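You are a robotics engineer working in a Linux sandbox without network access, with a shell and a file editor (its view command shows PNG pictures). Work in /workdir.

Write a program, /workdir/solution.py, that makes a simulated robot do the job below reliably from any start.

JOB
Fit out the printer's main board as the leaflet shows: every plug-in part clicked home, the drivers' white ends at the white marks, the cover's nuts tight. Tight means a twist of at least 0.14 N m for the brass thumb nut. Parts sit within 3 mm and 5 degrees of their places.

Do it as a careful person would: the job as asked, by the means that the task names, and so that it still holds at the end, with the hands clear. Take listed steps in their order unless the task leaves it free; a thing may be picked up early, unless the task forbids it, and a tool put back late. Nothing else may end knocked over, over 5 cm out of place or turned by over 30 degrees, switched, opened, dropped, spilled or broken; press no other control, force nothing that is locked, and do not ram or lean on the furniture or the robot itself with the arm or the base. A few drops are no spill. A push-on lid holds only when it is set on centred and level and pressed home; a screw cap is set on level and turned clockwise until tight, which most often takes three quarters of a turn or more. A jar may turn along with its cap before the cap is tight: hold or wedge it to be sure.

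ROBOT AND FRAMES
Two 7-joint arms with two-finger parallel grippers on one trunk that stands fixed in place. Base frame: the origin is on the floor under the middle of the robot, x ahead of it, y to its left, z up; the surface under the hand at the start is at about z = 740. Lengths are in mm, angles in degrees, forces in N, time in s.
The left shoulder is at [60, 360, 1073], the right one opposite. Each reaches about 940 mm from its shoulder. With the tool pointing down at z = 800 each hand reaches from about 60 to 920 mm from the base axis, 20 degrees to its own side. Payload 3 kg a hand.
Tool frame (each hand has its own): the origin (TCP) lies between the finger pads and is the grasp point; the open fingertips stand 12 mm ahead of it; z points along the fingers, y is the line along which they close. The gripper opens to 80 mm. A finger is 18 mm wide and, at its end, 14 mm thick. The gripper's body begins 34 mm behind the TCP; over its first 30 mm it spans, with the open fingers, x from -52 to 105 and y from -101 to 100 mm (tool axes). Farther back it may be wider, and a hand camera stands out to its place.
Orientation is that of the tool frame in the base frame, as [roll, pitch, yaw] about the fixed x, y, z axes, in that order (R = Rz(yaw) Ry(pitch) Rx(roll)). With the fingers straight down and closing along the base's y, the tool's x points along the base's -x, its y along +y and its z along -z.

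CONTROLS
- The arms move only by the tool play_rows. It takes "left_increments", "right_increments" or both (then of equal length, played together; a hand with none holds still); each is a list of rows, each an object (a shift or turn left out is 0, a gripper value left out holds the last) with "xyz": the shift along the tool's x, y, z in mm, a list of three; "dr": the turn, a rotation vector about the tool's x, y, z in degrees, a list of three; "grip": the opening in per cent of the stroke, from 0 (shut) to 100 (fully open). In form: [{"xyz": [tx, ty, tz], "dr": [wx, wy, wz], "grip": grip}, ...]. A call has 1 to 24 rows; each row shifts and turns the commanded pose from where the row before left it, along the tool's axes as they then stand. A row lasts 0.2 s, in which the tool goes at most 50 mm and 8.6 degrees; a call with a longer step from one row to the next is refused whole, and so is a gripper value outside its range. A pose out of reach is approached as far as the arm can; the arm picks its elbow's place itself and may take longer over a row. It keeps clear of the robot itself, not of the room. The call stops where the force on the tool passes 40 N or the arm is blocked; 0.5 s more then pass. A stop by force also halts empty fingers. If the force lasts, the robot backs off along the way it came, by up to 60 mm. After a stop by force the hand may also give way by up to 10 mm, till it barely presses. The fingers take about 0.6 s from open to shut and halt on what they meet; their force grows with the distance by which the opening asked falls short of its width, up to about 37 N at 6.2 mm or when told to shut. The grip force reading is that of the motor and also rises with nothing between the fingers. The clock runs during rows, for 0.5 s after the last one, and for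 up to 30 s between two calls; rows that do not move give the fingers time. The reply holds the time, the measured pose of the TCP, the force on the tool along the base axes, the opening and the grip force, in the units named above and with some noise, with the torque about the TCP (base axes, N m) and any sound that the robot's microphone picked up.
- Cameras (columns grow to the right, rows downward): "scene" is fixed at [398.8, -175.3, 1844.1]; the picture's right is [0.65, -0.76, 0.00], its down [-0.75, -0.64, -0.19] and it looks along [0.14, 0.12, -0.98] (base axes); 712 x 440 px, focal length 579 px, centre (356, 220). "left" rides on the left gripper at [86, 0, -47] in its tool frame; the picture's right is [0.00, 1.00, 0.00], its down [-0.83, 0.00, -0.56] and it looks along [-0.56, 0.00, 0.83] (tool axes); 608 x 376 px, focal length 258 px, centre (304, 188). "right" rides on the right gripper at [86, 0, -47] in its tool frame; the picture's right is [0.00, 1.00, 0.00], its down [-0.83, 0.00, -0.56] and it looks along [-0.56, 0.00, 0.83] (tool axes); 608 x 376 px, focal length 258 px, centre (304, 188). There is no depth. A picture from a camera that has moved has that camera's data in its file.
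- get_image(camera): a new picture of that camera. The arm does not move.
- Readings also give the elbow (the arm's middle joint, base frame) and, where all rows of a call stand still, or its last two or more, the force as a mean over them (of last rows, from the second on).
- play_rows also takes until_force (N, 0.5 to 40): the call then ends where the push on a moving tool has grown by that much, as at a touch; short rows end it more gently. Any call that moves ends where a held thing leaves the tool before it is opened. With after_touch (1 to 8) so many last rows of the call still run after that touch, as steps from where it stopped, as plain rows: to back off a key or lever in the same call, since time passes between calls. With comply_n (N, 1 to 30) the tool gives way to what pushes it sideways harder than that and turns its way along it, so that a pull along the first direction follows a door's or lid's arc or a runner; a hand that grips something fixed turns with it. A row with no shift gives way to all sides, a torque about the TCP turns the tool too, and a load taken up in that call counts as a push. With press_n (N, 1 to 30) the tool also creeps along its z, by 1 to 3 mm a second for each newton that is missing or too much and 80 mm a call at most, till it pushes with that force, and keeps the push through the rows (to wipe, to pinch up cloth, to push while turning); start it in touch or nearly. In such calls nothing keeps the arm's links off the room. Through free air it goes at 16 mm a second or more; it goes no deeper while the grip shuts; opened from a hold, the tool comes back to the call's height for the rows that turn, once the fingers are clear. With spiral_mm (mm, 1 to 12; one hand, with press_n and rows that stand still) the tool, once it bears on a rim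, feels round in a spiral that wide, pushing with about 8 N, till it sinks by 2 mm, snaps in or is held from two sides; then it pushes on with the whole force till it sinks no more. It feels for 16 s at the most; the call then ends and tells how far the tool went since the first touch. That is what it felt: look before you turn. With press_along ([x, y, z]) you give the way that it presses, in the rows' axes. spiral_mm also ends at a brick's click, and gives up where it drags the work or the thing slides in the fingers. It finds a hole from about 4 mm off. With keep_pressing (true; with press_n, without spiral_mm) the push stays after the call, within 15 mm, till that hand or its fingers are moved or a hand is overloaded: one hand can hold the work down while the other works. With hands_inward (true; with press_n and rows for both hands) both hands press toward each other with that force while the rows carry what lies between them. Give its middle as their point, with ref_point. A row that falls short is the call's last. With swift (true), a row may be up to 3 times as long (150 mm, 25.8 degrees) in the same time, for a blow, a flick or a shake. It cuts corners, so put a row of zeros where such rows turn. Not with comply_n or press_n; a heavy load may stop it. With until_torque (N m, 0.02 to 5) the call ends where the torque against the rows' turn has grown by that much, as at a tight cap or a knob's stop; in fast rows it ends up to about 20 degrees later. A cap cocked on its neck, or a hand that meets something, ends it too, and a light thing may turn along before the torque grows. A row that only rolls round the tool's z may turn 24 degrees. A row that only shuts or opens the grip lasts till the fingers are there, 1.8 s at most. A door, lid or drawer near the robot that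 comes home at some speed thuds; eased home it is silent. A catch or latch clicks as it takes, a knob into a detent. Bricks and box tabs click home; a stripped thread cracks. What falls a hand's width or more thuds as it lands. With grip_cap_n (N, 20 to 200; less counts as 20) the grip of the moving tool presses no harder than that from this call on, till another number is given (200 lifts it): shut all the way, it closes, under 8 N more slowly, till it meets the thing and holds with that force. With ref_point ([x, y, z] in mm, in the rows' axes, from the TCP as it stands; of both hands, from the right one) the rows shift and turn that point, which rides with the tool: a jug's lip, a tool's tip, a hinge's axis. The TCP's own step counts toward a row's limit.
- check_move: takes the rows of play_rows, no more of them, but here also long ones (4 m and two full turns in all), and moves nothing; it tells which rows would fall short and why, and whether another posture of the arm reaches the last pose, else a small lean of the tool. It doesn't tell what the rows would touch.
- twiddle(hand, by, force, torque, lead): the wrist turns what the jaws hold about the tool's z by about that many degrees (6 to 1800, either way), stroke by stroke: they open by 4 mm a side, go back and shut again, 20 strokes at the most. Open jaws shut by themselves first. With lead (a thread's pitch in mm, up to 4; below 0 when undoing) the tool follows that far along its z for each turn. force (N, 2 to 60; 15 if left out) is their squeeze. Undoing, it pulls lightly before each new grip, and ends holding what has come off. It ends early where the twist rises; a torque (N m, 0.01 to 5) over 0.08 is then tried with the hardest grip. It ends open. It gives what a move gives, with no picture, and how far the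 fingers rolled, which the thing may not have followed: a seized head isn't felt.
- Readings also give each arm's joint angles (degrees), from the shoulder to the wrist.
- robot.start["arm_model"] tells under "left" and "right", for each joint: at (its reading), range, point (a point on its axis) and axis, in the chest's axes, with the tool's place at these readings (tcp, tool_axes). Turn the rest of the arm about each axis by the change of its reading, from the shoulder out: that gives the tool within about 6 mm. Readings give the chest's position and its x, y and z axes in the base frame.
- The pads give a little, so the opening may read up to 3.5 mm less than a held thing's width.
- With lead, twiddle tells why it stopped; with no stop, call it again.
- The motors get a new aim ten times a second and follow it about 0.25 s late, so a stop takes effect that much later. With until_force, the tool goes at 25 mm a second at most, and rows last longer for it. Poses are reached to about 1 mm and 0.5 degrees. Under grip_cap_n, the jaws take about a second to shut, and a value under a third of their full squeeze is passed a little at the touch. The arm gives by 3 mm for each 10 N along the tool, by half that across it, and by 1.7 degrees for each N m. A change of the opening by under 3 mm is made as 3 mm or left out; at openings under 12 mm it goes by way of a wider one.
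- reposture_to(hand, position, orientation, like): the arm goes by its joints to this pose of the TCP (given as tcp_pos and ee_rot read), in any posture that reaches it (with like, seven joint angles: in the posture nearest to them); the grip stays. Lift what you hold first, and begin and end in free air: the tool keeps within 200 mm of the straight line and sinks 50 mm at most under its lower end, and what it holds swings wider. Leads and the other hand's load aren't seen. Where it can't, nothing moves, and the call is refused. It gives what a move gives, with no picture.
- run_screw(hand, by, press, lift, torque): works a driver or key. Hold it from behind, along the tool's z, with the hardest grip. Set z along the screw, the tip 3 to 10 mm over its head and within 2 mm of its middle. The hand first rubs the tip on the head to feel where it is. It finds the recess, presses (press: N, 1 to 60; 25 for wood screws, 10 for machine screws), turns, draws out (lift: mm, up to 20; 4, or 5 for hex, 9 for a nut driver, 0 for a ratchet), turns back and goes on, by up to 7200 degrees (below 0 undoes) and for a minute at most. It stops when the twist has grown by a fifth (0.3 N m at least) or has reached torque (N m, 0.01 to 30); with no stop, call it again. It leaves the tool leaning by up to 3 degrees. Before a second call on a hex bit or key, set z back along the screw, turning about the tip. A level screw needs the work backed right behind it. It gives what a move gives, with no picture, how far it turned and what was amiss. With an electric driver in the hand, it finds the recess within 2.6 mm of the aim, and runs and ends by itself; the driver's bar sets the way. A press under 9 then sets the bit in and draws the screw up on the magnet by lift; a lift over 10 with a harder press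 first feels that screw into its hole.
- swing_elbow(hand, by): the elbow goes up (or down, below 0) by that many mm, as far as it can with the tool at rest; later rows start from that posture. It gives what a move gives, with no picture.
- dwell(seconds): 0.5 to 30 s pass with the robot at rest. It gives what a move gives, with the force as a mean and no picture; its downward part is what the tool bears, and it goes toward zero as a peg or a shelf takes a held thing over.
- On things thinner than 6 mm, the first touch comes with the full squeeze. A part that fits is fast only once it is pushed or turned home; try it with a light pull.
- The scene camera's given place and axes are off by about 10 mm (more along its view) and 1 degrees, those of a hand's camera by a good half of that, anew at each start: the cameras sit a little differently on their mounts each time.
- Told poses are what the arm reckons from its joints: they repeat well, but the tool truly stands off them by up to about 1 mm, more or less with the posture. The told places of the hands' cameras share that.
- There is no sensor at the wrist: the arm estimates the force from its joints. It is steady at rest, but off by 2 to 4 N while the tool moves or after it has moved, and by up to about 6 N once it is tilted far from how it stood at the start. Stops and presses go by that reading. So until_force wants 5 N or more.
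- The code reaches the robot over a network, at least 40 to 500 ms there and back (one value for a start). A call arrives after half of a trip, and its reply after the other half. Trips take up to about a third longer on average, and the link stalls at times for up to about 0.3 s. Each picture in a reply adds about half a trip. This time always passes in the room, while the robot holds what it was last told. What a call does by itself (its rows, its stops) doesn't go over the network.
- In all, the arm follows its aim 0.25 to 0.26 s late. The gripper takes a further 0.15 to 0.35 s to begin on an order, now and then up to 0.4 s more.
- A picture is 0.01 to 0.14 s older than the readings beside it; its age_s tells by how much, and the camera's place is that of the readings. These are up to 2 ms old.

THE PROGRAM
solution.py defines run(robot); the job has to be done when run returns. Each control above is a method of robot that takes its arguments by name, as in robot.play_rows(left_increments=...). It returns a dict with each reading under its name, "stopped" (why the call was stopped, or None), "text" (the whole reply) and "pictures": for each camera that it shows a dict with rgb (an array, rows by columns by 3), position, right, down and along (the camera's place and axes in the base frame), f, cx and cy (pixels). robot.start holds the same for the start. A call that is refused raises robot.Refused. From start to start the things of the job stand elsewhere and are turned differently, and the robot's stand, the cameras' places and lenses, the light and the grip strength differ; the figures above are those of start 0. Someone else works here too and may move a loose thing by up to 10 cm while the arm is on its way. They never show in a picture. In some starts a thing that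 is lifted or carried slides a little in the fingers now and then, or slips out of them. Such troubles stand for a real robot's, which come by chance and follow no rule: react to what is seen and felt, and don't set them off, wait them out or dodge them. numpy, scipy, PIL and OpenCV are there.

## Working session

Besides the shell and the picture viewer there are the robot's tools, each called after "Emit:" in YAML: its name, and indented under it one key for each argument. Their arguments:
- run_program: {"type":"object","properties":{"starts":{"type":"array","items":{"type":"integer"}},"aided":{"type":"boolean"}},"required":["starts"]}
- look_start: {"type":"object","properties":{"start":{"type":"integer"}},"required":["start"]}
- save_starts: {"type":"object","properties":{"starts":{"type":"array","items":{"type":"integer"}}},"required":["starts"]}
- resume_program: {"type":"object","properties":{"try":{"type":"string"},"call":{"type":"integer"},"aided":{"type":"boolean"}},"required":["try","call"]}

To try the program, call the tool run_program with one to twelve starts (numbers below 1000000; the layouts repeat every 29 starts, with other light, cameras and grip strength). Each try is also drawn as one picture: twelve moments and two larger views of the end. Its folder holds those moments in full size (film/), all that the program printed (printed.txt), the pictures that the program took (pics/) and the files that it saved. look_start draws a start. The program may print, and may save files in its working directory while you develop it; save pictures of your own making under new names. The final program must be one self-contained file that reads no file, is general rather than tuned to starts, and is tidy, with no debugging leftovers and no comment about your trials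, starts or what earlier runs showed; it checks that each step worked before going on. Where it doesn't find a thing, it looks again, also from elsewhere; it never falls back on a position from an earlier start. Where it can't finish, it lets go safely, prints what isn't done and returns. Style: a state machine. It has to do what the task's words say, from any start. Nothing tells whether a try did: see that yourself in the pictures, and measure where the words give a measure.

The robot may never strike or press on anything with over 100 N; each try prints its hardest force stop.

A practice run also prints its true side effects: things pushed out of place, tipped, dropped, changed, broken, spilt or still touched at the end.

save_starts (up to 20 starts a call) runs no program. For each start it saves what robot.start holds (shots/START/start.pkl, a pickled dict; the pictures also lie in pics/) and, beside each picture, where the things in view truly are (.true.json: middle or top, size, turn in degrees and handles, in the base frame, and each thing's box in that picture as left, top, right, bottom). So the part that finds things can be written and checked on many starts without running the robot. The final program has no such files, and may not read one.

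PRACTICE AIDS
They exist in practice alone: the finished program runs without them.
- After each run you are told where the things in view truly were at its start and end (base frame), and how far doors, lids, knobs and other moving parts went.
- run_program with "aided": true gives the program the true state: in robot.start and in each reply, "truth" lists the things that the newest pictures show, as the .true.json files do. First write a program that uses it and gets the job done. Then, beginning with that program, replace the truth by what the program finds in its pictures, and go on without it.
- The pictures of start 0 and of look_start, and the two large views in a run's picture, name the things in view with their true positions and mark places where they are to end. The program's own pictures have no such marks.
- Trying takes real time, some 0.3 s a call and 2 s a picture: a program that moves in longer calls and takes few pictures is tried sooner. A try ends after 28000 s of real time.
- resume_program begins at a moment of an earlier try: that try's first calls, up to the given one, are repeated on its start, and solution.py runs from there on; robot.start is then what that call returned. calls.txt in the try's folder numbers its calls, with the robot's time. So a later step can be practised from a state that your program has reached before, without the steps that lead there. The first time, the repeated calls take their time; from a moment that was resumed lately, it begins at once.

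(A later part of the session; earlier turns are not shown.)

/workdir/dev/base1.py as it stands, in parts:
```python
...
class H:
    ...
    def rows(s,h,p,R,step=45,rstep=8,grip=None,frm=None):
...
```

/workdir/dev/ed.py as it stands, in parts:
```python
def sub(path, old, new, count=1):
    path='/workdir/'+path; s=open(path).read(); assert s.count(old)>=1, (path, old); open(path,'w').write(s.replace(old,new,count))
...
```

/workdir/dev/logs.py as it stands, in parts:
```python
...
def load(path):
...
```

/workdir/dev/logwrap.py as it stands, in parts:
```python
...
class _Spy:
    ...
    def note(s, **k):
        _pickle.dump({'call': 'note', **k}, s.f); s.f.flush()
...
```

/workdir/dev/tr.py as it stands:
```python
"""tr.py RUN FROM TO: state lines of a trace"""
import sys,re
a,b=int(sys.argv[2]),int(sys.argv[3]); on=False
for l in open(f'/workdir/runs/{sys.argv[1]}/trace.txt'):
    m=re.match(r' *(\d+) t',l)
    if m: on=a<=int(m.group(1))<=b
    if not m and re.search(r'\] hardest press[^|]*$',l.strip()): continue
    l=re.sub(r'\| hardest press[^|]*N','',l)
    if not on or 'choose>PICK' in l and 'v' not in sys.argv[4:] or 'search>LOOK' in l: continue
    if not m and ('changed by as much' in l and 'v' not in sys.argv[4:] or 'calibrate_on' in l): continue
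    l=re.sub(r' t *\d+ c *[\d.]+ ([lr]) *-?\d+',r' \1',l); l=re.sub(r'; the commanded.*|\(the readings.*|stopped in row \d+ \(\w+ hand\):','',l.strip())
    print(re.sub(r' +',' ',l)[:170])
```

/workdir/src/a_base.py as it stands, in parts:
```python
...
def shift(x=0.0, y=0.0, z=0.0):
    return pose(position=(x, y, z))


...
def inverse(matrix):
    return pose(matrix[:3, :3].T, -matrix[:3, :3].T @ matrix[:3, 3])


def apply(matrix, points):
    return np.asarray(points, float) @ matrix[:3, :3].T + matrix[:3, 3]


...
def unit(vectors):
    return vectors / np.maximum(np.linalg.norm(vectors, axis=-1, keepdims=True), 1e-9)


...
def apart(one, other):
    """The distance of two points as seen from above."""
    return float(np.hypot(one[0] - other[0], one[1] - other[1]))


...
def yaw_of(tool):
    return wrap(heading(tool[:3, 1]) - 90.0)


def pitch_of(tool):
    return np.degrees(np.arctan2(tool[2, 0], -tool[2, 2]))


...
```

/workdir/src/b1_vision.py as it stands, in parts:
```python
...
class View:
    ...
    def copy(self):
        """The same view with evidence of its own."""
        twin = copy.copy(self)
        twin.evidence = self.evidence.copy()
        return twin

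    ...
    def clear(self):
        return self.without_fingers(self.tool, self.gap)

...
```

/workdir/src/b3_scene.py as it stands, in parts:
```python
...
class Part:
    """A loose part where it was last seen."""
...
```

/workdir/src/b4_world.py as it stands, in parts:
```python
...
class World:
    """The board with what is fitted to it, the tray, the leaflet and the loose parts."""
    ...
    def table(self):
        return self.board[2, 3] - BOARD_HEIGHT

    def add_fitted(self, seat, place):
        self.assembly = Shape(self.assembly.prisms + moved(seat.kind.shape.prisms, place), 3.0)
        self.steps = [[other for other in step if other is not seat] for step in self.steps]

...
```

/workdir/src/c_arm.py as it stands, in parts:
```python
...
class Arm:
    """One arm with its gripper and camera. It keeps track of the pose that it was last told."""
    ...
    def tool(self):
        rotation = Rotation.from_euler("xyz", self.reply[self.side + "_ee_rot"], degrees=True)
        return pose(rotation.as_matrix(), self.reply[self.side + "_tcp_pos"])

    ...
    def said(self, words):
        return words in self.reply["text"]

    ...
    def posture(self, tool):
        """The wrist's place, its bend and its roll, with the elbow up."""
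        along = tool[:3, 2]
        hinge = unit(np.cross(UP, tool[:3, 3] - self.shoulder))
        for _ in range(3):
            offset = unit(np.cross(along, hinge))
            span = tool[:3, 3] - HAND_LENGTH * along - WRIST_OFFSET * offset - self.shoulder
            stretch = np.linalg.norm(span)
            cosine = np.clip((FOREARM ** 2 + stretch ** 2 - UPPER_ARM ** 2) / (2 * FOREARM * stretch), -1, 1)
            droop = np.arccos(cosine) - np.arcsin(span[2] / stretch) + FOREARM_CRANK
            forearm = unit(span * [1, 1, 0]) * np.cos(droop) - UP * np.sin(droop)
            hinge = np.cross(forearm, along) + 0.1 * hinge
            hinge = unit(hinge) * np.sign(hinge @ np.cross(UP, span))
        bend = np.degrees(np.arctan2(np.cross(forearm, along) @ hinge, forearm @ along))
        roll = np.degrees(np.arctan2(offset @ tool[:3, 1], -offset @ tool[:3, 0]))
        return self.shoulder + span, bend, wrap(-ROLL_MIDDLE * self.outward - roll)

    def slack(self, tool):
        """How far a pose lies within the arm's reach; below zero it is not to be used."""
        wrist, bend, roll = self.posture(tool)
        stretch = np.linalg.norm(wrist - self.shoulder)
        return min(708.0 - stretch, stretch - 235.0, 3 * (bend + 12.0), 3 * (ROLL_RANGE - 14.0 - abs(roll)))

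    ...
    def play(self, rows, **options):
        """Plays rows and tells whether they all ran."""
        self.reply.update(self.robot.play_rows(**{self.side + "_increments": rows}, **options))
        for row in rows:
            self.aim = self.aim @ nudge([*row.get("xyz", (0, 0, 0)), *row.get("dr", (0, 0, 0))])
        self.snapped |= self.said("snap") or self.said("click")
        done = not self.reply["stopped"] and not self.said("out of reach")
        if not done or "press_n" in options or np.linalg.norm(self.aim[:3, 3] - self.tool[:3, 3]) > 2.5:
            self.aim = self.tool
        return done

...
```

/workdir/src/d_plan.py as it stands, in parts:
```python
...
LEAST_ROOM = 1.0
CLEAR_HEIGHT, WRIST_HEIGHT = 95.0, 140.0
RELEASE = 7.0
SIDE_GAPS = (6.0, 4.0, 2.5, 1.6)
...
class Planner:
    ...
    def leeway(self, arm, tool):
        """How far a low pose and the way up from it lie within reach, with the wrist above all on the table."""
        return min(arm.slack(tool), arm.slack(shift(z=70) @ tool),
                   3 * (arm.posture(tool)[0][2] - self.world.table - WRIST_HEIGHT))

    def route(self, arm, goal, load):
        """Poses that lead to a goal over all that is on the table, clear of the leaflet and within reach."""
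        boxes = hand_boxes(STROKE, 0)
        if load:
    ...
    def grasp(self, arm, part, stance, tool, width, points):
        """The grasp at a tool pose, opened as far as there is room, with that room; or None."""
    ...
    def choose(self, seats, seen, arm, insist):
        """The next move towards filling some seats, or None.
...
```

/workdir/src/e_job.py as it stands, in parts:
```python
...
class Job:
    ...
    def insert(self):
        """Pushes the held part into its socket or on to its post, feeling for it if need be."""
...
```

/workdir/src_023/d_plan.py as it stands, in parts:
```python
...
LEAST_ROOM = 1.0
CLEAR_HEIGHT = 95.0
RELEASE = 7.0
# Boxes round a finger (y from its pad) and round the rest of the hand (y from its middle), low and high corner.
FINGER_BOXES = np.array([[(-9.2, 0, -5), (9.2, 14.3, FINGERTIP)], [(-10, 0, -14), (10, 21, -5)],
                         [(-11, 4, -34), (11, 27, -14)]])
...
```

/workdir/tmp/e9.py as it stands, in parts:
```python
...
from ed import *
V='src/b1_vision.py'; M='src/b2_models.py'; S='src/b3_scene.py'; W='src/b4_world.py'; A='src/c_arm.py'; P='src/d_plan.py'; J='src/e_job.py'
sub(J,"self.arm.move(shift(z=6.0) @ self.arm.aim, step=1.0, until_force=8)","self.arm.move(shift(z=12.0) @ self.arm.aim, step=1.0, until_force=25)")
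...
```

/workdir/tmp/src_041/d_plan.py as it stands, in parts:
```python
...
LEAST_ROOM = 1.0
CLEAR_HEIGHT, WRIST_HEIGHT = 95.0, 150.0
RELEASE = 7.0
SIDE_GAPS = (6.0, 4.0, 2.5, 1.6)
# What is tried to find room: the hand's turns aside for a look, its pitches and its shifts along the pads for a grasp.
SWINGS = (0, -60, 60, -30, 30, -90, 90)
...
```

```bash
cd /workdir && grep "leant\|was blocked" runs/024_start17/trace.txt | cut -c1-250 | head -5; grep "leant\|was blocked" runs/044_start74/trace.txt | cut -c1-250 | head -14; cat > tmp/q20.py <<'EOF'
import sys,pickle,glob,numpy as np,cv2
np.set_printoptions(suppress=True,linewidth=200,precision=0)
def chain(model,side,q,chest):
    m=model[side]; pts=np.array(m['point'],float); ax=np.array(m['axis'],float); at=np.array(m['at'],float)
    P=np.vstack([pts,m['tcp']]); A=ax.copy()
    for i in range(7):
        R=cv2.Rodrigues(A[i]*np.radians(q[i]-at[i]))[0]
        P[i+1:]=(P[i+1:]-P[i])@R.T+P[i]; A[i+1:]=A[i+1:]@R.T
    return P+chest
for run in sys.argv[1:]:
    f=open(f'/workdir/runs/{run}/log.pkl','rb'); st=pickle.load(f)['reply']; board=None; rows=[]; ncover=0
    while True:
        try: e=pickle.load(f)
        except Exception: break
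        if e['call']=='note':
            if e.get('board') is not None: board=e['board']; steps=e['steps']
            continue
        if e['call']=='get_image' or board is None: continue
        k=e['args']; r=e['reply']; s=k.get('hand') or ('left' if 'left_increments' in k else 'right')
        P=chain(st['arm_model'],s,r[s+'_joint angles'],np.array(st['chest position']))
        w=P[5]; rel=w-board[:3,3]; bad='leant' in r['text'] or 'was blocked' in r['text']
        rows.append((bad,e['n'],s[0],rel,w[2]-(board[2,3]-16 if 0 else 740),P[3],r[s+'_tcp_pos'],r[s+'_ee_rot'],[len(x) for x in steps],r[s+'_wrist_force']))
    low=sorted([x for x in rows if not x[0]],key=lambda x:x[4])[:3]
    for x in [x for x in rows if x[0]][:10]+low: print(run,'BAD' if x[0] else 'ok ',x[1],x[2],'wrist rel',x[3],'h %.0f'%x[4],'elbow',x[5],'tcp',np.array(x[6]),np.array(x[7]),sum(x[8]),np.array(x[9]))
EOF
python tmp/q20.py 024_start17 044_start74
```

```text
         583 play_rows {} [870.5, -104.2, 769.5] the right forearm leant on something, up to 40 N | hardest press of base, trunk or arm so far: 37 N | stopped in row 1 (right hand): the arm was blocked (forearm on something outside); the commanded po
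         593 play_rows {} [867.9, -103.1, 770.4] the right forearm leant on something, up to 9 N | hardest press of base, trunk or arm so far: 37 N
         594 play_rows {} [869.5, -103.8, 771.3] the right forearm leant on something, up to 24 N | hardest press of base, trunk or arm so far: 37 N | stopped in row 1 (right hand): the arm was blocked; the commanded pose is now the measured one
         604 play_rows {} [868.1, -102.3, 770.6] the right forearm leant on something, up to 5 N | hardest press of base, trunk or arm so far: 37 N
         605 play_rows {} [867.8, -103.4, 771.1] the right forearm leant on something, up to 11 N | hardest press of base, trunk or arm so far: 37 N
         8 play_rows {} [870.0, -44.9, 778.1] the right forearm leant on something, up to 9 N
         9 play_rows {} [870.5, -44.4, 778.7] the right forearm leant on something, up to 19 N
         10 play_rows {} [869.8, -42.0, 779.4] the right forearm leant on something, up to 21 N
         11 play_rows {} [872.6, -41.3, 781.8] the right forearm leant on something, up to 46 N | stopped in row 2 (right hand): the arm was blocked (forearm on something outside); the commanded pose is now the measured one
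         12 play_rows {} [871.9, -42.8, 825.0] the right forearm leant on something, up to 10 N
         21 play_rows {} [873.1, -44.9, 780.0] the right forearm leant on something, up to 12 N
         22 play_rows {} [873.6, -43.9, 780.7] the right forearm leant on something, up to 26 N
         23 play_rows {} [874.0, -42.8, 781.9] the right forearm leant on something, up to 36 N
         24 play_rows {} [875.6, -42.6, 783.0] the right forearm leant on something, up to 45 N | stopped in row 1 (right hand): the arm was blocked (forearm on something outside); the commanded pose is now the measured one
         25 play_rows {} [874.4, -42.6, 827.2] the right forearm leant on something, up to 7 N
         34 play_rows {} [872.6, -45.4, 779.9] the right forearm leant on something, up to 17 N
         35 play_rows {} [873.5, -44.3, 781.2] the right forearm leant on something, up to 30 N
         36 play_rows {} [873.4, -41.6, 782.3] the right forearm leant on something, up to 37 N
         37 play_rows {} [873.6, -41.4, 783.2] the right forearm leant on something, up to 46 N | stopped in row 2 (right hand): the arm was blocked (forearm on something outside); the commanded pose is now the measured one
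024_start17 BAD 583 r wrist rel [  28. -133.  133.] h 149 elbow [ 383. -311. 1082.] tcp [ 870. -104.  770.] [180. -40.  12.] 6 [ 0. -2. -0.]
024_start17 BAD 593 r wrist rel [  25. -133.  134.] h 150 elbow [ 382. -309. 1086.] tcp [ 868. -103.  770.] [-180.  -40.   12.] 6 [-1. -0. -1.]
024_start17 BAD 594 r wrist rel [  27. -133.  135.] h 150 elbow [ 382. -308. 1085.] tcp [ 870. -104.  771.] [-180.  -40.   11.] 6 [-1. -1. -0.]
024_start17 BAD 604 r wrist rel [  25. -131.  135.] h 150 elbow [ 382. -306. 1087.] tcp [ 868. -102.  771.] [180. -40.  11.] 6 [-1. -0.  0.]
024_start17 BAD 605 r wrist rel [  25. -132.  136.] h 151 elbow [ 382. -307. 1088.] tcp [ 868. -103.  771.] [180. -40.  11.] 6 [-0. -0. -1.]
024_start17 BAD 606 r wrist rel [  26. -133.  135.] h 150 elbow [ 382. -307. 1086.] tcp [ 869. -105.  771.] [180. -40.  11.] 6 [ 0.  0. -0.]
024_start17 BAD 607 r wrist rel [  26. -132.  179.] h 194 elbow [ 380. -313. 1123.] tcp [ 870. -105.  816.] [180. -40.  11.] 6 [ 0. -1. -0.]
024_start17 BAD 616 r wrist rel [  26. -132.  135.] h 150 elbow [ 382. -306. 1086.] tcp [ 869. -103.  771.] [180. -40.  12.] 6 [ 0. -0.  1.]
024_start17 BAD 617 r wrist rel [  26. -131.  136.] h 151 elbow [ 382. -306. 1087.] tcp [ 869. -103.  771.] [180. -40.  12.] 6 [ 0. -0.  1.]
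024_start17 BAD 618 r wrist rel [  25. -132.  136.] h 151 elbow [ 382. -306. 1089.] tcp [ 868. -104.  772.] [180. -40.  12.] 6 [ 1. -1.  1.]
024_start17 ok  582 r wrist rel [  26. -132.  135.] h 150 elbow [ 383. -310. 1085.] tcp [ 868. -103.  770.] [180. -40.  12.] 6 [ 0. -2. -1.]
024_start17 ok  581 r wrist rel [  27. -133.  137.] h 152 elbow [ 383. -311. 1086.] tcp [ 868. -103.  772.] [180. -40.  12.] 6 [ 0. -1. -2.]
024_start17 ok  631 r wrist rel [ 32. -80. 151.] h 166 elbow [ 370. -257. 1068.] tcp [ 876. -102.  761.] [ 180.   27. -169.] 6 [-1. -1.  0.]
044_start74 BAD 8 r wrist rel [ 25.  49. 155.] h 171 elbow [ 371. -262. 1062.] tcp [870. -45. 778.] [-180.  -40.   -1.] 1 [-1. -3. -0.]
044_start74 BAD 9 r wrist rel [ 25.  49. 154.] h 170 elbow [ 371. -261. 1061.] tcp [870. -44. 779.] [-180.  -40.   -2.] 1 [-1. -3. -1.]
044_start74 BAD 10 r wrist rel [ 24.  50. 156.] h 172 elbow [ 371. -260. 1063.] tcp [870. -42. 779.] [-180.  -40.   -2.] 1 [-1. -3.  0.]
044_start74 BAD 11 r wrist rel [ 25.  51. 156.] h 172 elbow [ 370. -260. 1060.] tcp [873. -41. 782.] [-179.  -41.   -2.] 1 [-2. -2.  0.]
044_start74 BAD 12 r wrist rel [ 25.  50. 199.] h 215 elbow [ 371. -265. 1101.] tcp [872. -43. 825.] [-179.  -41.   -2.] 1 [-1. -2. -0.]
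044_start74 BAD 21 r wrist rel [ 27.  45. 153.] h 169 elbow [ 371. -263. 1059.] tcp [873. -45. 780.] [-180.  -40.    1.] 1 [-3. -2.  0.]
044_start74 BAD 22 r wrist rel [ 27.  45. 153.] h 169 elbow [ 371. -263. 1058.] tcp [874. -44. 781.] [-180.  -40.    1.] 1 [-1. -4.  0.]
044_start74 BAD 23 r wrist rel [ 27.  46. 153.] h 169 elbow [ 371. -262. 1058.] tcp [874. -43. 782.] [-179.  -41.    1.] 1 [-1. -2.  1.]
044_start74 BAD 24 r wrist rel [ 28.  46. 154.] h 170 elbow [ 371. -262. 1058.] tcp [876. -43. 783.] [-179.  -41.    1.] 1 [-1. -3. -1.]
044_start74 BAD 25 r wrist rel [ 27.  45. 198.] h 214 elbow [ 372. -267. 1100.] tcp [874. -43. 827.] [-179.  -41.    1.] 1 [-0. -2.  0.]
044_start74 ok  19 r wrist rel [ 26.  43. 173.] h 189 elbow [ 373. -267. 1083.] tcp [871. -47. 798.] [180. -40.   1.] 1 [-2. -2.  1.]
044_start74 ok  152 r wrist rel [ 24.  43. 174.] h 190 elbow [ 372. -266. 1087.] tcp [868. -45. 799.] [-180.  -40.    2.] 1 [-1. -2.  2.]
044_start74 ok  91 r wrist rel [ 27.  35. 174.] h 190 elbow [ 374. -273. 1087.] tcp [871. -45. 804.] [-180.  -40.    6.] 1 [-2. -2.  0.]
```

```bash
cd /workdir && python tmp/q20.py $(ls runs | grep -E "^(031|038|040)_") | awk '{print $1,$2,$3,$4,$5,$6,$7,$8,$9,$10,$11,$12,$13}' | awk 'NR%3==1'
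```

```text
031_start20 ok 231 l wrist rel [ 26. 224. 102.] h 118 elbow
031_start21 ok 265 l wrist rel [-61. 259. 204.] h 220 elbow [
031_start22 ok 445 l wrist rel [116. 361. 171.] h 188 elbow [
031_start23 ok 619 l wrist rel [-96. 257. 163.] h 178 elbow [
031_start24 ok 242 r wrist rel [-257. -2. 193.] h 209 elbow [
031_start25 ok 586 r wrist rel [-200. -35. 186.] h 202 elbow [
031_start26 ok 381 r wrist rel [ 48. -112. 201.] h 216 elbow
031_start27 ok 220 l wrist rel [-248. 305. 180.] h 195 elbow [
031_start28 ok 594 l wrist rel [-142. 227. 179.] h 194 elbow [
031_start29 ok 612 l wrist rel [-154. 215. 182.] h 197 elbow [
031_start30 ok 430 r wrist rel [ -30. -246. 190.] h 206 elbow
031_start31 ok 315 l wrist rel [-274. 165. 187.] h 203 elbow [
038_start32 ok 338 r wrist rel [-249. -6. 186.] h 202 elbow [
038_start33 ok 246 l wrist rel [ 73. 325. 179.] h 194 elbow
038_start35 ok 461 l wrist rel [ 80. 332. 125.] h 141 elbow
038_start38 ok 360 r wrist rel [ 22. -165. 166.] h 181 elbow
038_start40 ok 237 l wrist rel [-176. 168. 203.] h 219 elbow [
038_start43 ok 251 l wrist rel [-236. 117. 204.] h 219 elbow [
038_start44 ok 339 r wrist rel [ 34. -116. 188.] h 204 elbow
038_start45 ok 241 r wrist rel [ 47. -110. 183.] h 198 elbow
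038_start46 ok 205 l wrist rel [-246. 375. 203.] h 219 elbow [
038_start47 ok 258 r wrist rel [-235. 47. 203.] h 219 elbow [
038_start48 ok 249 l wrist rel [-251. 345. 204.] h 220 elbow [
038_start52 ok 646 l wrist rel [ 58. 133. 181.] h 196 elbow
040_start49 ok 1450 l wrist rel [-99. 226. 161.] h 176 elbow [
040_start50 ok 246 r wrist rel [-203. 89. 203.] h 219 elbow [
040_start51 ok 216 r wrist rel [-231. 17. 184.] h 200 elbow [
040_start53 ok 273 l wrist rel [ 49. 273. 105.] h 121 elbow
040_start54 ok 873 l wrist rel [ 40. 175. 144.] h 159 elbow
040_start55 ok 343 l wrist rel [-192. 127. 203.] h 219 elbow [
040_start56 ok 402 l wrist rel [ 78. 320. 179.] h 194 elbow
040_start74 ok 329 r wrist rel [ 48. -107. 181.] h 197 elbow
```

```bash
cd /workdir && export OMP_NUM_THREADS=1 OPENBLAS_NUM_THREADS=1 && cat src/*.py > tmp/sol_now.py && cat > tmp/q21.py <<'EOF'
import sys,pickle,glob,numpy as np,cv2,types
sys.path.insert(0,'/workdir/tmp'); import sol_now as S
np.set_printoptions(suppress=True,linewidth=200,precision=0)
for run in sys.argv[1:]:
    f=open(f'/workdir/runs/{run}/log.pkl','rb'); st=pickle.load(f)['reply']; board=None; rows=[]
    robot=types.SimpleNamespace(start=st)
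    try: arms={s:S.Arm(robot,s,dict(st)) for s in('left','right')}
    except Exception as ex: print(run,ex); continue
    while True:
        try: e=pickle.load(f)
        except Exception: break
        if e['call']=='note':
            if e.get('board') is not None: board=e['board']; steps=e['steps']; state=e['state']
            continue
        if e['call']=='get_image' or board is None: continue
        k=e['args']; r=e['reply']; s=k.get('hand') or ('left' if 'left_increments' in k else 'right')
        a=arms[s]; a.reply=r; w=a.posture(a.tool)[0]; rel=S.apply(S.inverse(board),w); h=rel[2]+S.BOARD_HEIGHT
        d=np.linalg.norm(np.maximum(abs(rel[:2])-(70,95),0)); bad='leant' in r['text']
        rows.append((bad,e['n'],s[0],d,h,sum(len(x) for x in steps),state,S.pitch_of(a.tool),np.array(r[s+'_tcp_pos'])))
    near=sorted([x for x in rows if not x[0] and x[3]<120],key=lambda x:x[4])[:1]
    low=sorted([x for x in rows if not x[0]],key=lambda x:x[4])[:1]
    for x in [x for x in rows if x[0]][:1]+near+[l for l in low if l[4]<175]:
        if x[4]<205: print(run,'BAD' if x[0] else 'ok ',x[1],x[2],'d %.0f h %.0f left %d'%x[3:6],x[6],'p%.0f'%x[7],x[8])
EOF
python tmp/q21.py 024_start17 044_start74 $(ls runs | grep -E "^(023|031|038|040)_")
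```

```text
024_start17 BAD 583 r d 23 h 143 left 6 pick p40 [ 870. -104.  770.]
024_start17 ok  582 r d 23 h 145 left 6 pick p40 [ 868. -103.  770.]
024_start17 ok  582 r d 23 h 145 left 6 pick p40 [ 868. -103.  770.]
044_start74 BAD 8 r d 0 h 169 left 1 pick p40 [870. -45. 778.]
044_start74 ok  91 r d 0 h 186 left 1 pick p40 [871. -45. 804.]
023_start11 ok  139 r d 119 h 150 left 17 hand_over p-91 [470. -25. 980.]
023_start11 ok  133 r d 122 h 144 left 17 hand_over p-92 [471. -51. 976.]
023_start5 ok  326 r d 0 h 200 left 10 pick p27 [ 845. -129.  764.]
023_start7 ok  246 r d 0 h 202 left 13 pick p27 [ 760. -102.  755.]
031_start20 ok  232 l d 22 h 170 left 13 pick p40 [794.  59. 756.]
031_start20 ok  232 l d 22 h 170 left 13 pick p40 [794.  59. 756.]
038_start35 ok  689 r d 74 h 149 left 1 hand_over p-92 [468. -39. 980.]
038_start35 ok  460 l d 236 h 145 left 6 pick p-40 [901. 101. 779.]
038_start38 ok  360 r d 73 h 195 left 10 pick p40 [ 810. -158.  763.]
038_start45 ok  241 r d 18 h 202 left 13 pick p-14 [ 858. -279.  755.]
038_start52 ok  382 r d 117 h 155 left 12 hand_over p-90 [470.  -0. 979.]
038_start52 ok  383 l d 233 h 152 left 12 hand_over p-90 [470.  86. 977.]
040_start49 ok  785 r d 119 h 153 left 11 hand_over p-90 [470.  -1. 979.]
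040_start49 ok  1455 r d 153 h 150 left 1 hand_over p-91 [471. -41. 979.]
040_start53 ok  273 l d 108 h 169 left 15 pick p40 [816.  11. 756.]
040_start53 ok  273 l d 108 h 169 left 15 pick p40 [816.  11. 756.]
040_start54 ok  873 l d 78 h 157 left 1 pick p40 [813.   1. 761.]
040_start54 ok  873 l d 78 h 157 left 1 pick p40 [813.   1. 761.]
040_start55 ok  973 r d 161 h 145 left 4 hand_over p-92 [469. -51. 978.]
040_start56 ok  963 r d 69 h 155 left 3 hand_over p-90 [470.   0. 979.]
040_start56 ok  972 l d 317 h 144 left 3 hand_over p-92 [470.  26. 977.]
040_start74 ok  904 r d 120 h 154 left 7 hand_over p-90 [470.  -0. 980.]
040_start74 ok  907 l d 354 h 152 left 7 hand_over p-90 [470.  49. 978.]
```

```bash
cd /workdir && export OMP_NUM_THREADS=1 OPENBLAS_NUM_THREADS=1 && cat dev/ed.py | head -30 && python - <<'EOF'
import sys; sys.path.insert(0,'dev')
from ed import sub
sub('src/d_plan.py','''CLEAR_HEIGHT, WRIST_HEIGHT = 95.0, 140.0
''','''CLEAR_HEIGHT = 95.0
# The wrist's least height over the table goes by its distance from the board, whose posts the forearm must clear.
WRIST_DISTANCES, WRIST_HEIGHTS = (110.0, 230.0), (192.0, 145.0)
''')
sub('src/d_plan.py','''        return min(arm.slack(tool), arm.slack(shift(z=70) @ tool),
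                   3 * (arm.posture(tool)[0][2] - self.world.table - WRIST_HEIGHT))
''','''        wrist = arm.posture(tool)[0]
        least = self.world.table + np.interp(apart(wrist, self.world.board[:3, 3]), WRIST_DISTANCES, WRIST_HEIGHTS)
        return min(arm.slack(tool), arm.slack(shift(z=70) @ tool), 3 * (wrist[2] - least))
''')
sub('src/c_arm.py','''done = not self.reply["stopped"] and not self.said("out of reach")''','''done = not (self.reply["stopped"] or self.said("out of reach") or self.said("leant on"))''')
EOF
python dev/tr.py 031_start20 215 245 | cut -c1-200; cat dev/mkresume.py; ls dev tmp/*.py
```

```text
def sub(path, old, new, count=1):
    path='/workdir/'+path; s=open(path).read(); assert s.count(old)>=1, (path, old); open(path,'w').write(s.replace(old,new,count))
def between(path, start, end, new):
    path='/workdir/'+path; s=open(path).read(); a=s.index(start); b=s.index(end,a+1) if end else len(s); open(path,'w').write(s[:a]+new+s[b:])
217 l insert>CHECK off [ 0.4 0.1 -0.3]
find_fitted d [0.1 0.3 0. ] s0.96 f0.58
218 l check>CHOOSE
221 l choose>LOOK blue fuse [794. 53. 742.] ASIDE o12 p-27
221 l look>CHOOSE blue fuse [803.1 63.4 742.3] y-134 t90 s0.93 f0.94
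225 l pick>SET_DOWN gap 18.8 held [ -6.5 -10. 12.6] p98.4 s1.00 f0.00
233 l set_down>CHOOSE
237 l choose>LOOK blue fuse [469. -22. 742.] TO_OTHER_HAND o12 p-0
237 l look>CHOOSE blue fuse [465.2 -9.5 742.1] y-72 t90 s0.33 f0.82
241 l pick>HAND_OVER gap 17.9 held [ 3.3 0. 11.2] p-90.2 s1.00 f0.00
find_offered d [-0.3 0.1 0.7] rot [-0.8 -0.1 0. ] s0.77 f0.77
find_offered d [ 0.1 1.7 -0.7] rot [-1.1 -0.2 0. ] s0.77 f0.75
"""mkresume.py RUN_startN CALL [until=kind] [drops="{...}"] [seed=N]: builds a solution.py that goes on from a CHOOSE of that try"""
import sys,pickle,base64,subprocess; sys.path.insert(0,'/workdir/dev')
opt=dict(a.split('=',1) for a in sys.argv[3:]); log=[]
with open(f'/workdir/runs/{sys.argv[1]}/log.pkl','rb') as f:
    while True:
        try: log.append(pickle.load(f))
        except Exception: break
first=log[0]['reply']; first={k:v for k,v in first.items() if k!='truth'}; first['pictures']={k:{a:b for a,b in p.items() if a!='rgb'} for k,p in first['pictures'].items()}
last=first
for e in log[1:]:
    if e.get('state')=='choose' and e['n']==int(sys.argv[2]): r=dict(e,reply={k:v for k,v in last.items() if k!='truth'},prisms=None); break
    if e['call'] not in('note','get_image'): last=e['reply']
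subprocess.run(['/workdir/dev/build.sh','dev','dev/resume.py'])
with open('/workdir/solution.py','a') as f:
    f.write('\n_STATE = %r\n_UNTIL = %r\n_PRESS = %r\n'%(base64.b64encode(pickle.dumps((first,r))),opt.get('until'),opt.get('press')))
    if 'drops' in opt: f.write(open('/workdir/dev/drops.py').read()+'\n_DROP = %s\n_SEED = %s\n_MOST = 99\n_TOTAL = %s\n'%(opt['drops'],opt.get('seed',0),opt.get('total',99)))
tmp/bdims.py
tmp/boards.py
tmp/cal.py
tmp/cal2.py
tmp/crops.py
tmp/crops2.py
tmp/d1.py
tmp/e1.py
tmp/e2.py
tmp/e3.py
tmp/e4.py
tmp/e5.py
tmp/e6.py
tmp/e7.py
tmp/e8.py
tmp/e9.py
tmp/err.py
tmp/fine.py
tmp/fing.py
tmp/g1.py
tmp/g10.py
tmp/g2.py
tmp/g3.py
tmp/g4.py
tmp/g5.py
tmp/g6.py
tmp/g7.py
tmp/g8.py
tmp/g9.py
tmp/ins.py
tmp/joints.py
tmp/joints2.py
tmp/kin.py
tmp/lay.py
tmp/leaf.py
tmp/leaf2.py
tmp/lime.py
tmp/lime2.py
tmp/lime3.py
tmp/lying.py
tmp/miss.py
tmp/names_t.py
tmp/ov.py
tmp/p1.py
tmp/p16.py
tmp/p2.py
tmp/p3.py
tmp/p4.py
tmp/p5.py
tmp/p6.py
tmp/pdims.py
tmp/plan.py
tmp/q.py
tmp/q10.py
tmp/q11.py
tmp/q2.py
tmp/q20.py
tmp/q21.py
tmp/q3.py
tmp/q4.py
tmp/q5.py
tmp/q6.py
tmp/q7.py
tmp/q8.py
tmp/q9.py
tmp/reach.py
tmp/seat.py
tmp/sol_now.py
tmp/surv.py
tmp/tdims.py
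tmp/v1.py
tmp/v2.py
tmp/v6.py
tmp/viol.py

dev:
ba0.py
base0.py
base1.py
base2.py
build.sh
calls.py
cams0.py
cases.py
collect1.py
devrun.py
dims.py
drops.py
ed.py
exp1.py
exp2.py
exp3.py
exphead.py
final.py
inhand_cases.py
logs.py
logwrap.py
mkresume.py
mont.py
odd.py
peek.py
resume.py
show.py
tinhand.py
tlook.py
tr.py
tsurvey.py
vis.py
vis0.py
```

```bash
cd /workdir && cat dev/resume.py && cat > tmp/q22.py <<'EOF'
"""replays every logged choose>PICK with the present planner and prints those that change"""
import sys,pickle,numpy as np,types,time
sys.path.insert(0,'/workdir/tmp'); import sol_now as S
np.set_printoptions(suppress=True,linewidth=200,precision=0)
K={k.name:k for k in [v for v in vars(S).values() if isinstance(v,type(S.NUT))]+list(S.FUSES)}
for spec in sys.argv[1:]:
    run,call=spec.split(':'); f=open(f'/workdir/runs/{run}/log.pkl','rb'); st=pickle.load(f)['reply']; last=st; notes=[]
    while True:
        try: e=pickle.load(f)
        except Exception: break
        if e['call']=='note':
            if e['n']>int(call): break
            if e['state']=='choose': note=e; rep=last
        elif e['call']!='get_image': last=e['reply']
    robot=types.SimpleNamespace(start=st); rd=dict(st); arms=[S.Arm(robot,s,rd) for s in('left','right')]
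    rd.update(rep)
    for a,m,b in zip(arms,note['mounts'],note['boards']): a.mount,a.board,a.aim=m,b,a.tool
    w=S.World.__new__(S.World); w.board=note['board']; w.leaflet,w.tray=note['furniture']; w.assembly=S.BOARD; w.steps=S.STEPS
    for step,left in zip(S.STEPS,note['steps']):
        for seat in step:
            if not any(np.allclose(seat.place,p) for p in left): w.add_fitted(seat,seat.place)
    w.parts=[S.Part(K[n],p) for n,p in note['parts']]
    pl=S.Planner(w,arms); seats=next(filter(None,w.steps))
    for heights in ((150,150),(192,145)):
        S.WRIST_HEIGHTS=heights; t=time.time(); plan=pl.choose(seats,None,arms[0],False)
        print(spec,note['n'],heights,plan and (plan.part.kind.name,plan.part.centre,plan.way.name,plan.grasp.arm.side,round(S.pitch_of(plan.grasp.tool)),round(S.yaw_of(plan.grasp.tool)),round(plan.cost,1)),'%.1fs'%(time.time()-t))
EOF
export OMP_NUM_THREADS=1 OPENBLAS_NUM_THREADS=1; cat src/*.py > tmp/sol_now.py; python tmp/q22.py 031_start20:226 040_start53:270 040_start54:870 038_start35:457 038_start38:357 038_start45:238 023_start5:323 024_start17:580 044_start74:6
```

```text
# ======== development only: takes up the state that an earlier try had at a CHOOSE ========
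def run(robot):
    import base64
    first, r = _pickle.loads(base64.b64decode(_STATE))
    now = robot.start
    class R:
        start = dict(now, arm_model=first['arm_model'], pictures={k: dict(p, rgb=np.zeros((2, 2, 3))) for k, p in first['pictures'].items()}, **{k: v for k, v in first.items() if k.startswith(('left_', 'right_', 'chest'))})
        def __getattr__(s, k): return getattr(robot, k)
    spy = _Spy(R()); _trace(spy)
    job = Job(spy)
    kinds = {st[0].kind.name: st[0].kind for st in STEPS}
    for a, m, b in zip(job.arms, r['mounts'], r['boards']):
        a.reply.update(r['reply']); a.mount, a.board = m, b; a.aim = a.tool
    job.arm = job.arms[r['arm'] == 'right']
    w = job.world = World.__new__(World); w.board = r['board']; w.leaflet, w.tray = r['furniture']
    w.parts = [Part(kinds[k], p) for k, p in r['parts']]; w.assembly, w.steps = BOARD, STEPS
    for st, left in zip(STEPS, r['steps']):
        for s in st:
            if not any(np.allclose(s.place, p) for p in left): w.add_fitted(s, s.place)
    job.planner = Planner(w, job.arms); job.surveys = 1
    if _PRESS: job.to_press = [s for st, left in zip(STEPS, w.steps) for s in st if s.kind in PLUG_INS and not any(s is o for o in left)]
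    Job.calibrate = lambda self: State.CHOOSE
    if _UNTIL:
        choose = Job.choose
        Job.choose = lambda self: choose(self) if any(st and st[0].kind.name == _UNTIL for st in self.world.steps) else State.END
    job.run()
031_start20:226 225 (150, 150) ('blue fuse', array([794.,  54., 742.]), 'ASIDE', 'left', 0, -22, np.float64(14.3)) 1.6s
031_start20:226 225 (192, 145) ('blue fuse', array([794.,  54., 742.]), 'ASIDE', 'left', 0, -22, np.float64(14.3)) 1.8s
040_start53:270 268 (150, 150) ('driver', array([821.,   4., 747.]), 'ASIDE', 'left', 40, 124, np.float64(8.2)) 0.9s
040_start53:270 268 (192, 145) ('driver', array([821.,   4., 747.]), 'ASIDE', 'left', 40, 124, np.float64(8.2)) 0.9s
040_start54:870 867 (150, 150) ('nut', array([815.,   2., 749.]), 'ASIDE', 'left', 40, 167, np.float64(17.9)) 6.6s
040_start54:870 867 (192, 145) None 14.7s
038_start35:457 456 (150, 150) ('sleeve', array([905.,  98., 759.]), 'ASIDE', 'left', -40, -32, np.float64(8.4)) 8.3s
038_start35:457 456 (192, 145) ('sleeve', array([905.,  98., 759.]), 'ASIDE', 'left', -40, -32, np.float64(8.4)) 7.3s
038_start38:357 353 (150, 150) ('terminal block', array([ 813., -159.,  756.]), 'ASIDE', 'right', 40, 156, np.float64(5.6)) 1.5s
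038_start38:357 353 (192, 145) ('terminal block', array([ 813., -159.,  756.]), 'ASIDE', 'right', 40, 156, np.float64(5.6)) 1.4s
038_start45:238 235 (150, 150) ('blue fuse', array([ 858., -275.,  742.]), 'ASIDE', 'right', -14, -20, np.float64(18.7)) 2.4s
038_start45:238 235 (192, 145) ('blue fuse', array([ 858., -275.,  742.]), 'ASIDE', 'right', -14, -20, np.float64(18.7)) 2.3s
023_start5:323 320 (150, 150) ('terminal block', array([ 848., -130.,  756.]), 'ASIDE', 'right', -14, -29, np.float64(4.4)) 1.2s
023_start5:323 320 (192, 145) ('terminal block', array([ 848., -130.,  756.]), 'ASIDE', 'right', -14, -29, np.float64(4.4)) 1.0s
024_start17:580 577 (150, 150) ('sleeve', array([ 879., -101.,  745.]), 'ASIDE', 'right', -27, 11, np.float64(9.4)) 1.1s
024_start17:580 577 (192, 145) None 8.4s
044_start74:6 4 (150, 150) None 7.6s
044_start74:6 4 (192, 145) None 7.4s
```

```bash
cd /workdir && export OMP_NUM_THREADS=1 OPENBLAS_NUM_THREADS=1 && cat > tmp/q23.py <<'EOF'
import sys,pickle,glob,numpy as np,cv2,types
sys.path.insert(0,'/workdir/tmp'); import sol_now as S
np.set_printoptions(suppress=True,linewidth=200,precision=1)
def chain(model,side,q,chest):
    m=model[side]; pts=np.array(m['point'],float); ax=np.array(m['axis'],float); at=np.array(m['at'],float)
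    P=np.vstack([pts,m['tcp']]); A=ax.copy()
    for i in range(7):
        R=cv2.Rodrigues(A[i]*np.radians(q[i]-at[i]))[0]
        P[i+1:]=(P[i+1:]-P[i])@R.T+P[i]; A[i+1:]=A[i+1:]@R.T
    return P+chest,A
for spec in sys.argv[1:]:
    run,calls=spec.split(':'); calls=list(map(int,calls.split(',')))
    f=open(f'/workdir/runs/{run}/log.pkl','rb'); st=pickle.load(f)['reply']; board=None
    if run.startswith('044'): st=pickle.load(open('/workdir/runs/040_start74/log.pkl','rb'))['reply']
    robot=types.SimpleNamespace(start=st); arms={s:S.Arm(robot,s,dict(st)) for s in('left','right')}
    while True:
        try: e=pickle.load(f)
        except Exception: break
        if e['call']=='note':
            if e.get('board') is not None: note=e
            continue
        if e['n'] not in calls or e['call']=='get_image': continue
        k=e['args']; r=e['reply']; s=k.get('hand') or ('left' if 'left_increments' in k else 'right')
        w=S.World.__new__(S.World); w.board=note['board']; w.assembly=S.BOARD; w.steps=S.STEPS
        for step,left in zip(S.STEPS,note['steps']):
            for seat in step:
                if not any(np.allclose(seat.place,p) for p in left): w.add_fitted(seat,seat.place)
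        pts=S.apply(w.board,w.assembly.points)
        a=arms[s]; a.reply=r; wm=a.posture(a.tool)[0]
        P,A=chain(st['arm_model'],s,r[s+'_joint angles'],np.array(st['chest position']))
        along=a.tool[:3,2]; off=(a.tool[:3,3]-S.HAND_LENGTH*along-wm); hm=S.unit(np.cross(off,along))
        d=lambda c,h:[round(np.linalg.norm(pts-(c+t*h),axis=1).min()) for t in(-80,0,80)]
        print(run,e['n'],s[0],'BAD' if 'leant' in r['text'] else 'ok ','true',P[5]-w.board[:3,3],A[5],d(P[5],A[5]),'model',wm-w.board[:3,3],hm,d(wm,hm),'top',pts[:,2].max()-w.table)
EOF
python tmp/q23.py 044_start74:7,8,11,19,21,91 024_start17:581,582,583,630,631,632,633 040_start54:872,873,874 031_start20:231,232 040_start53:273 038_start38:360 038_start35:689
```

```text
044_start74 8 r BAD true [ 24.7  49.2 154.8] [-0.7  0.5 -0.6] [149, 96, 52] model [ 18.   52.2 153.1] [-0.6  0.5 -0.5] [142, 95, 53] top 79.60000000000002
044_start74 11 r BAD true [ 25.5  50.7 155.6] [-0.7  0.5 -0.6] [151, 97, 51] model [ 19.3  54.1 154.2] [-0.6  0.5 -0.6] [145, 97, 53] top 79.60000000000002
044_start74 19 r ok  true [ 25.7  42.7 172.7] [-0.7  0.5 -0.6] [165, 112, 70] model [ 18.   47.8 170.7] [-0.6  0.6 -0.5] [156, 111, 72] top 79.60000000000002
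044_start74 21 r BAD true [ 26.8  45.4 153. ] [-0.7  0.5 -0.5] [147, 93, 52] model [ 19.5  49.4 151.3] [-0.6  0.6 -0.5] [139, 93, 54] top 79.60000000000002
044_start74 91 r ok  true [ 26.6  34.9 174. ] [-0.7  0.5 -0.5] [164, 112, 74] model [ 16.6  42.2 169.8] [-0.6  0.6 -0.5] [151, 109, 74] top 79.60000000000002
024_start17 581 r ok  true [  26.9 -133.4  136.9] [-0.7  0.5 -0.5] [163, 106, 54] model [   9.4 -118.   129.4] [-0.6  0.7 -0.4] [146, 97, 54] top 66.70000000000005
024_start17 582 r ok  true [  26.4 -132.5  135.1] [-0.7  0.5 -0.5] [161, 104, 52] model [   9.4 -118.2  128.3] [-0.6  0.7 -0.4] [146, 96, 53] top 66.70000000000005
024_start17 583 r BAD true [  27.6 -133.2  133.5] [-0.7  0.6 -0.5] [160, 102, 51] model [  10.5 -117.6  126.8] [-0.6  0.8 -0.3] [144, 95, 54] top 66.70000000000005
024_start17 630 r ok  true [ 31.3 -79.5 160.7] [-0.3  0.9 -0.1] [139, 112, 133] model [ 30.7 -82.7 164.7] [-0.4  0.9 -0.1] [145, 116, 134] top 66.70000000000005
024_start17 631 r ok  true [ 31.6 -80.2 151.1] [-0.3  0.9 -0.1] [132, 102, 125] model [ 30.5 -82.9 154.4] [-0.4  0.9 -0.1] [137, 106, 126] top 66.70000000000005
024_start17 632 r ok  true [ 31.6 -80.2 151.1] [-0.3  0.9 -0.1] [132, 102, 125] model [ 30.5 -82.9 154.4] [-0.4  0.9 -0.1] [137, 106, 126] top 66.70000000000005
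024_start17 633 r ok  true [ 31.6 -80.4 195.9] [-0.3  0.9 -0.1] [170, 146, 161] model [ 30.5 -82.9 198.7] [-0.4  0.9 -0.1] [174, 149, 163] top 66.70000000000005
040_start54 872 l ok  true [ 39.3 174.6 159.9] [0.8 0.2 0.6] [92, 136, 191] model [ 29.9 172.  156.8] [0.7 0.4 0.6] [81, 133, 188] top 79.60000000000002
040_start54 873 l ok  true [ 39.9 175.2 143.9] [0.8 0.2 0.6] [85, 125, 179] model [ 30.8 172.9 140.8] [0.7 0.3 0.6] [73, 122, 177] top 79.60000000000002
040_start54 874 l ok  true [ 39.9 175.2 143.9] [0.8 0.2 0.6] [85, 125, 179] model [ 30.8 173.  141. ] [0.7 0.3 0.6] [74, 122, 177] top 79.60000000000002
031_start20 231 l ok  true [ 26.4 224.3 101.9] [0.7 0.7 0.1] [106, 157, 211] model [  0.6 117.6 154.3] [-0.5  0.6 -0.6] [155, 121, 105] top 66.70000000000005
031_start20 232 l ok  true [ 26.6 224.  102.9] [0.7 0.7 0.1] [106, 157, 211] model [ -0.6 116.5 153.5] [-0.4  0.6 -0.6] [155, 120, 104] top 66.70000000000005
040_start53 273 l ok  true [ 49.  273.5 105.5] [ 0.6  0.8 -0.2] [162, 200, 253] model [ 33.  202.6 152.6] [-0.3  0.7 -0.6] [168, 162, 183] top 66.70000000000005
038_start38 360 r ok  true [  21.7 -165.   165.5] [-0.7  0.3 -0.6] [203, 147, 90] model [  32.1 -167.5  178.9] [-0.8  0.1 -0.6] [210, 158, 112] top 66.70000000000005
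038_start35 689 r ok  true [-198.2  -78.5  298.6] [ 0.9 -0.   0.4] [307, 288, 290] model [-143.9  -76.8  132.6] [-1.   0.  -0.2] [100, 122, 178] top 79.60000000000002
```

```bash
cd /workdir && export OMP_NUM_THREADS=1 OPENBLAS_NUM_THREADS=1 && grep -n "posture(" src/*.py && python - <<'EOF'
import sys; sys.path.insert(0,'dev')
from ed import sub
sub('src/d_plan.py','''CLEAR_HEIGHT = 95.0
# The wrist's least height over the table goes by its distance from the board, whose posts the forearm must clear.
WRIST_DISTANCES, WRIST_HEIGHTS = (110.0, 230.0), (192.0, 145.0)
''','''CLEAR_HEIGHT, WRIST_HEIGHT = 95.0, 150.0
# The wrist is a round bar along its hinge. It has to clear a box round the board's posts and cover.
WRIST_SPAN, WRIST_RADIUS, POSTS_BOX = 80.0, 64.0, (57.0, 82.0, 64.0)
''')
sub('src/d_plan.py','''        """How far a low pose and the way up from it lie within reach, with the wrist above all on the table."""
        wrist = arm.posture(tool)[0]
        least = self.world.table + np.interp(apart(wrist, self.world.board[:3, 3]), WRIST_DISTANCES, WRIST_HEIGHTS)
        return min(arm.slack(tool), arm.slack(shift(z=70) @ tool), 3 * (wrist[2] - least))
''','''        """How far a low pose and the way up from it lie within reach, with the wrist above all on the table."""
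        wrist, hinge, _, _ = arm.posture(tool)
        bar = apply(inverse(self.world.board), wrist + np.outer((-WRIST_SPAN, 0, WRIST_SPAN), hinge))
        space = min(np.linalg.norm(np.maximum(abs(bar) - POSTS_BOX, 0), axis=1).min() - WRIST_RADIUS,
                    wrist[2] - self.world.table - WRIST_HEIGHT)
        return min(arm.slack(tool), arm.slack(shift(z=70) @ tool), 3 * space)
''')
sub('src/c_arm.py','''"""The wrist's place, its bend and its roll, with the elbow up."""''','''"""The wrist's place, its hinge, its bend and its roll, with the elbow up."""''')
sub('src/c_arm.py','''return self.shoulder + span, bend,''','''return self.shoulder + span, hinge, bend,''')
sub('src/c_arm.py','''wrist, bend, roll = self.posture(tool)''','''wrist, _, bend, roll = self.posture(tool)''')
EOF
sed -i 's/for heights in ((150,150),(192,145)):/for heights in (0,64):/; s/S.WRIST_HEIGHTS=heights/S.WRIST_RADIUS=heights/' tmp/q22.py
cat src/*.py > tmp/sol_now.py; python tmp/q22.py 031_start20:226 040_start53:270 040_start54:870 038_start35:457 038_start38:357 038_start45:238 023_start5:323 024_start17:580 044_start74:6; awk 'length>125 {print FILENAME": "FNR": "length}' src/*.py
```

```text
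src/c_arm.py:65:    def posture(self, tool):
src/c_arm.py:84:        wrist, bend, roll = self.posture(tool)
src/d_plan.py:95:        wrist = arm.posture(tool)[0]
031_start20:226 225 0 ('blue fuse', array([794.,  54., 742.]), 'ASIDE', 'left', 0, -22, np.float64(14.3)) 1.7s
031_start20:226 225 64 ('blue fuse', array([794.,  54., 742.]), 'ASIDE', 'left', 0, -22, np.float64(14.3)) 1.7s
040_start53:270 268 0 ('driver', array([821.,   4., 747.]), 'ASIDE', 'left', 40, 124, np.float64(8.2)) 1.5s
040_start53:270 268 64 ('driver', array([821.,   4., 747.]), 'ASIDE', 'left', 40, 124, np.float64(8.2)) 1.6s
040_start54:870 867 0 ('nut', array([815.,   2., 749.]), 'ASIDE', 'left', 40, 167, np.float64(17.9)) 7.2s
040_start54:870 867 64 ('nut', array([815.,   2., 749.]), 'ASIDE', 'left', 40, 167, np.float64(17.9)) 5.6s
038_start35:457 456 0 ('sleeve', array([905.,  98., 759.]), 'ASIDE', 'left', -40, -32, np.float64(8.4)) 5.7s
038_start35:457 456 64 ('sleeve', array([905.,  98., 759.]), 'ASIDE', 'left', -40, -32, np.float64(8.4)) 5.8s
038_start38:357 353 0 ('terminal block', array([ 813., -159.,  756.]), 'ASIDE', 'right', 40, 156, np.float64(5.6)) 1.2s
038_start38:357 353 64 ('terminal block', array([ 813., -159.,  756.]), 'ASIDE', 'right', 40, 156, np.float64(5.6)) 1.1s
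038_start45:238 235 0 ('blue fuse', array([ 858., -275.,  742.]), 'ASIDE', 'right', -14, -20, np.float64(18.7)) 2.4s
038_start45:238 235 64 ('blue fuse', array([ 858., -275.,  742.]), 'ASIDE', 'right', -14, -20, np.float64(18.7)) 2.4s
023_start5:323 320 0 ('terminal block', array([ 848., -130.,  756.]), 'ASIDE', 'right', -14, -29, np.float64(4.4)) 0.8s
023_start5:323 320 64 ('terminal block', array([ 848., -130.,  756.]), 'ASIDE', 'right', -14, -29, np.float64(4.4)) 0.8s
024_start17:580 577 0 ('sleeve', array([ 879., -101.,  745.]), 'ASIDE', 'right', -27, 11, np.float64(9.4)) 1.0s
024_start17:580 577 64 ('sleeve', array([ 879., -101.,  745.]), 'ASIDE', 'right', -27, 11, np.float64(9.4)) 1.1s
044_start74:6 4 0 None 8.4s
044_start74:6 4 64 None 7.0s
src/b1_vision.py: 181: 126
src/b1_vision.py: 236: 127
src/b3_scene.py: 296: 132
src/b4_world.py: 35: 127
src/b4_world.py: 87: 133
src/b4_world.py: 116: 129
src/b4_world.py: 126: 134
src/d_plan.py: 137: 137
src/d_plan.py: 155: 133
src/d_plan.py: 164: 126
src/d_plan.py: 276: 128
```

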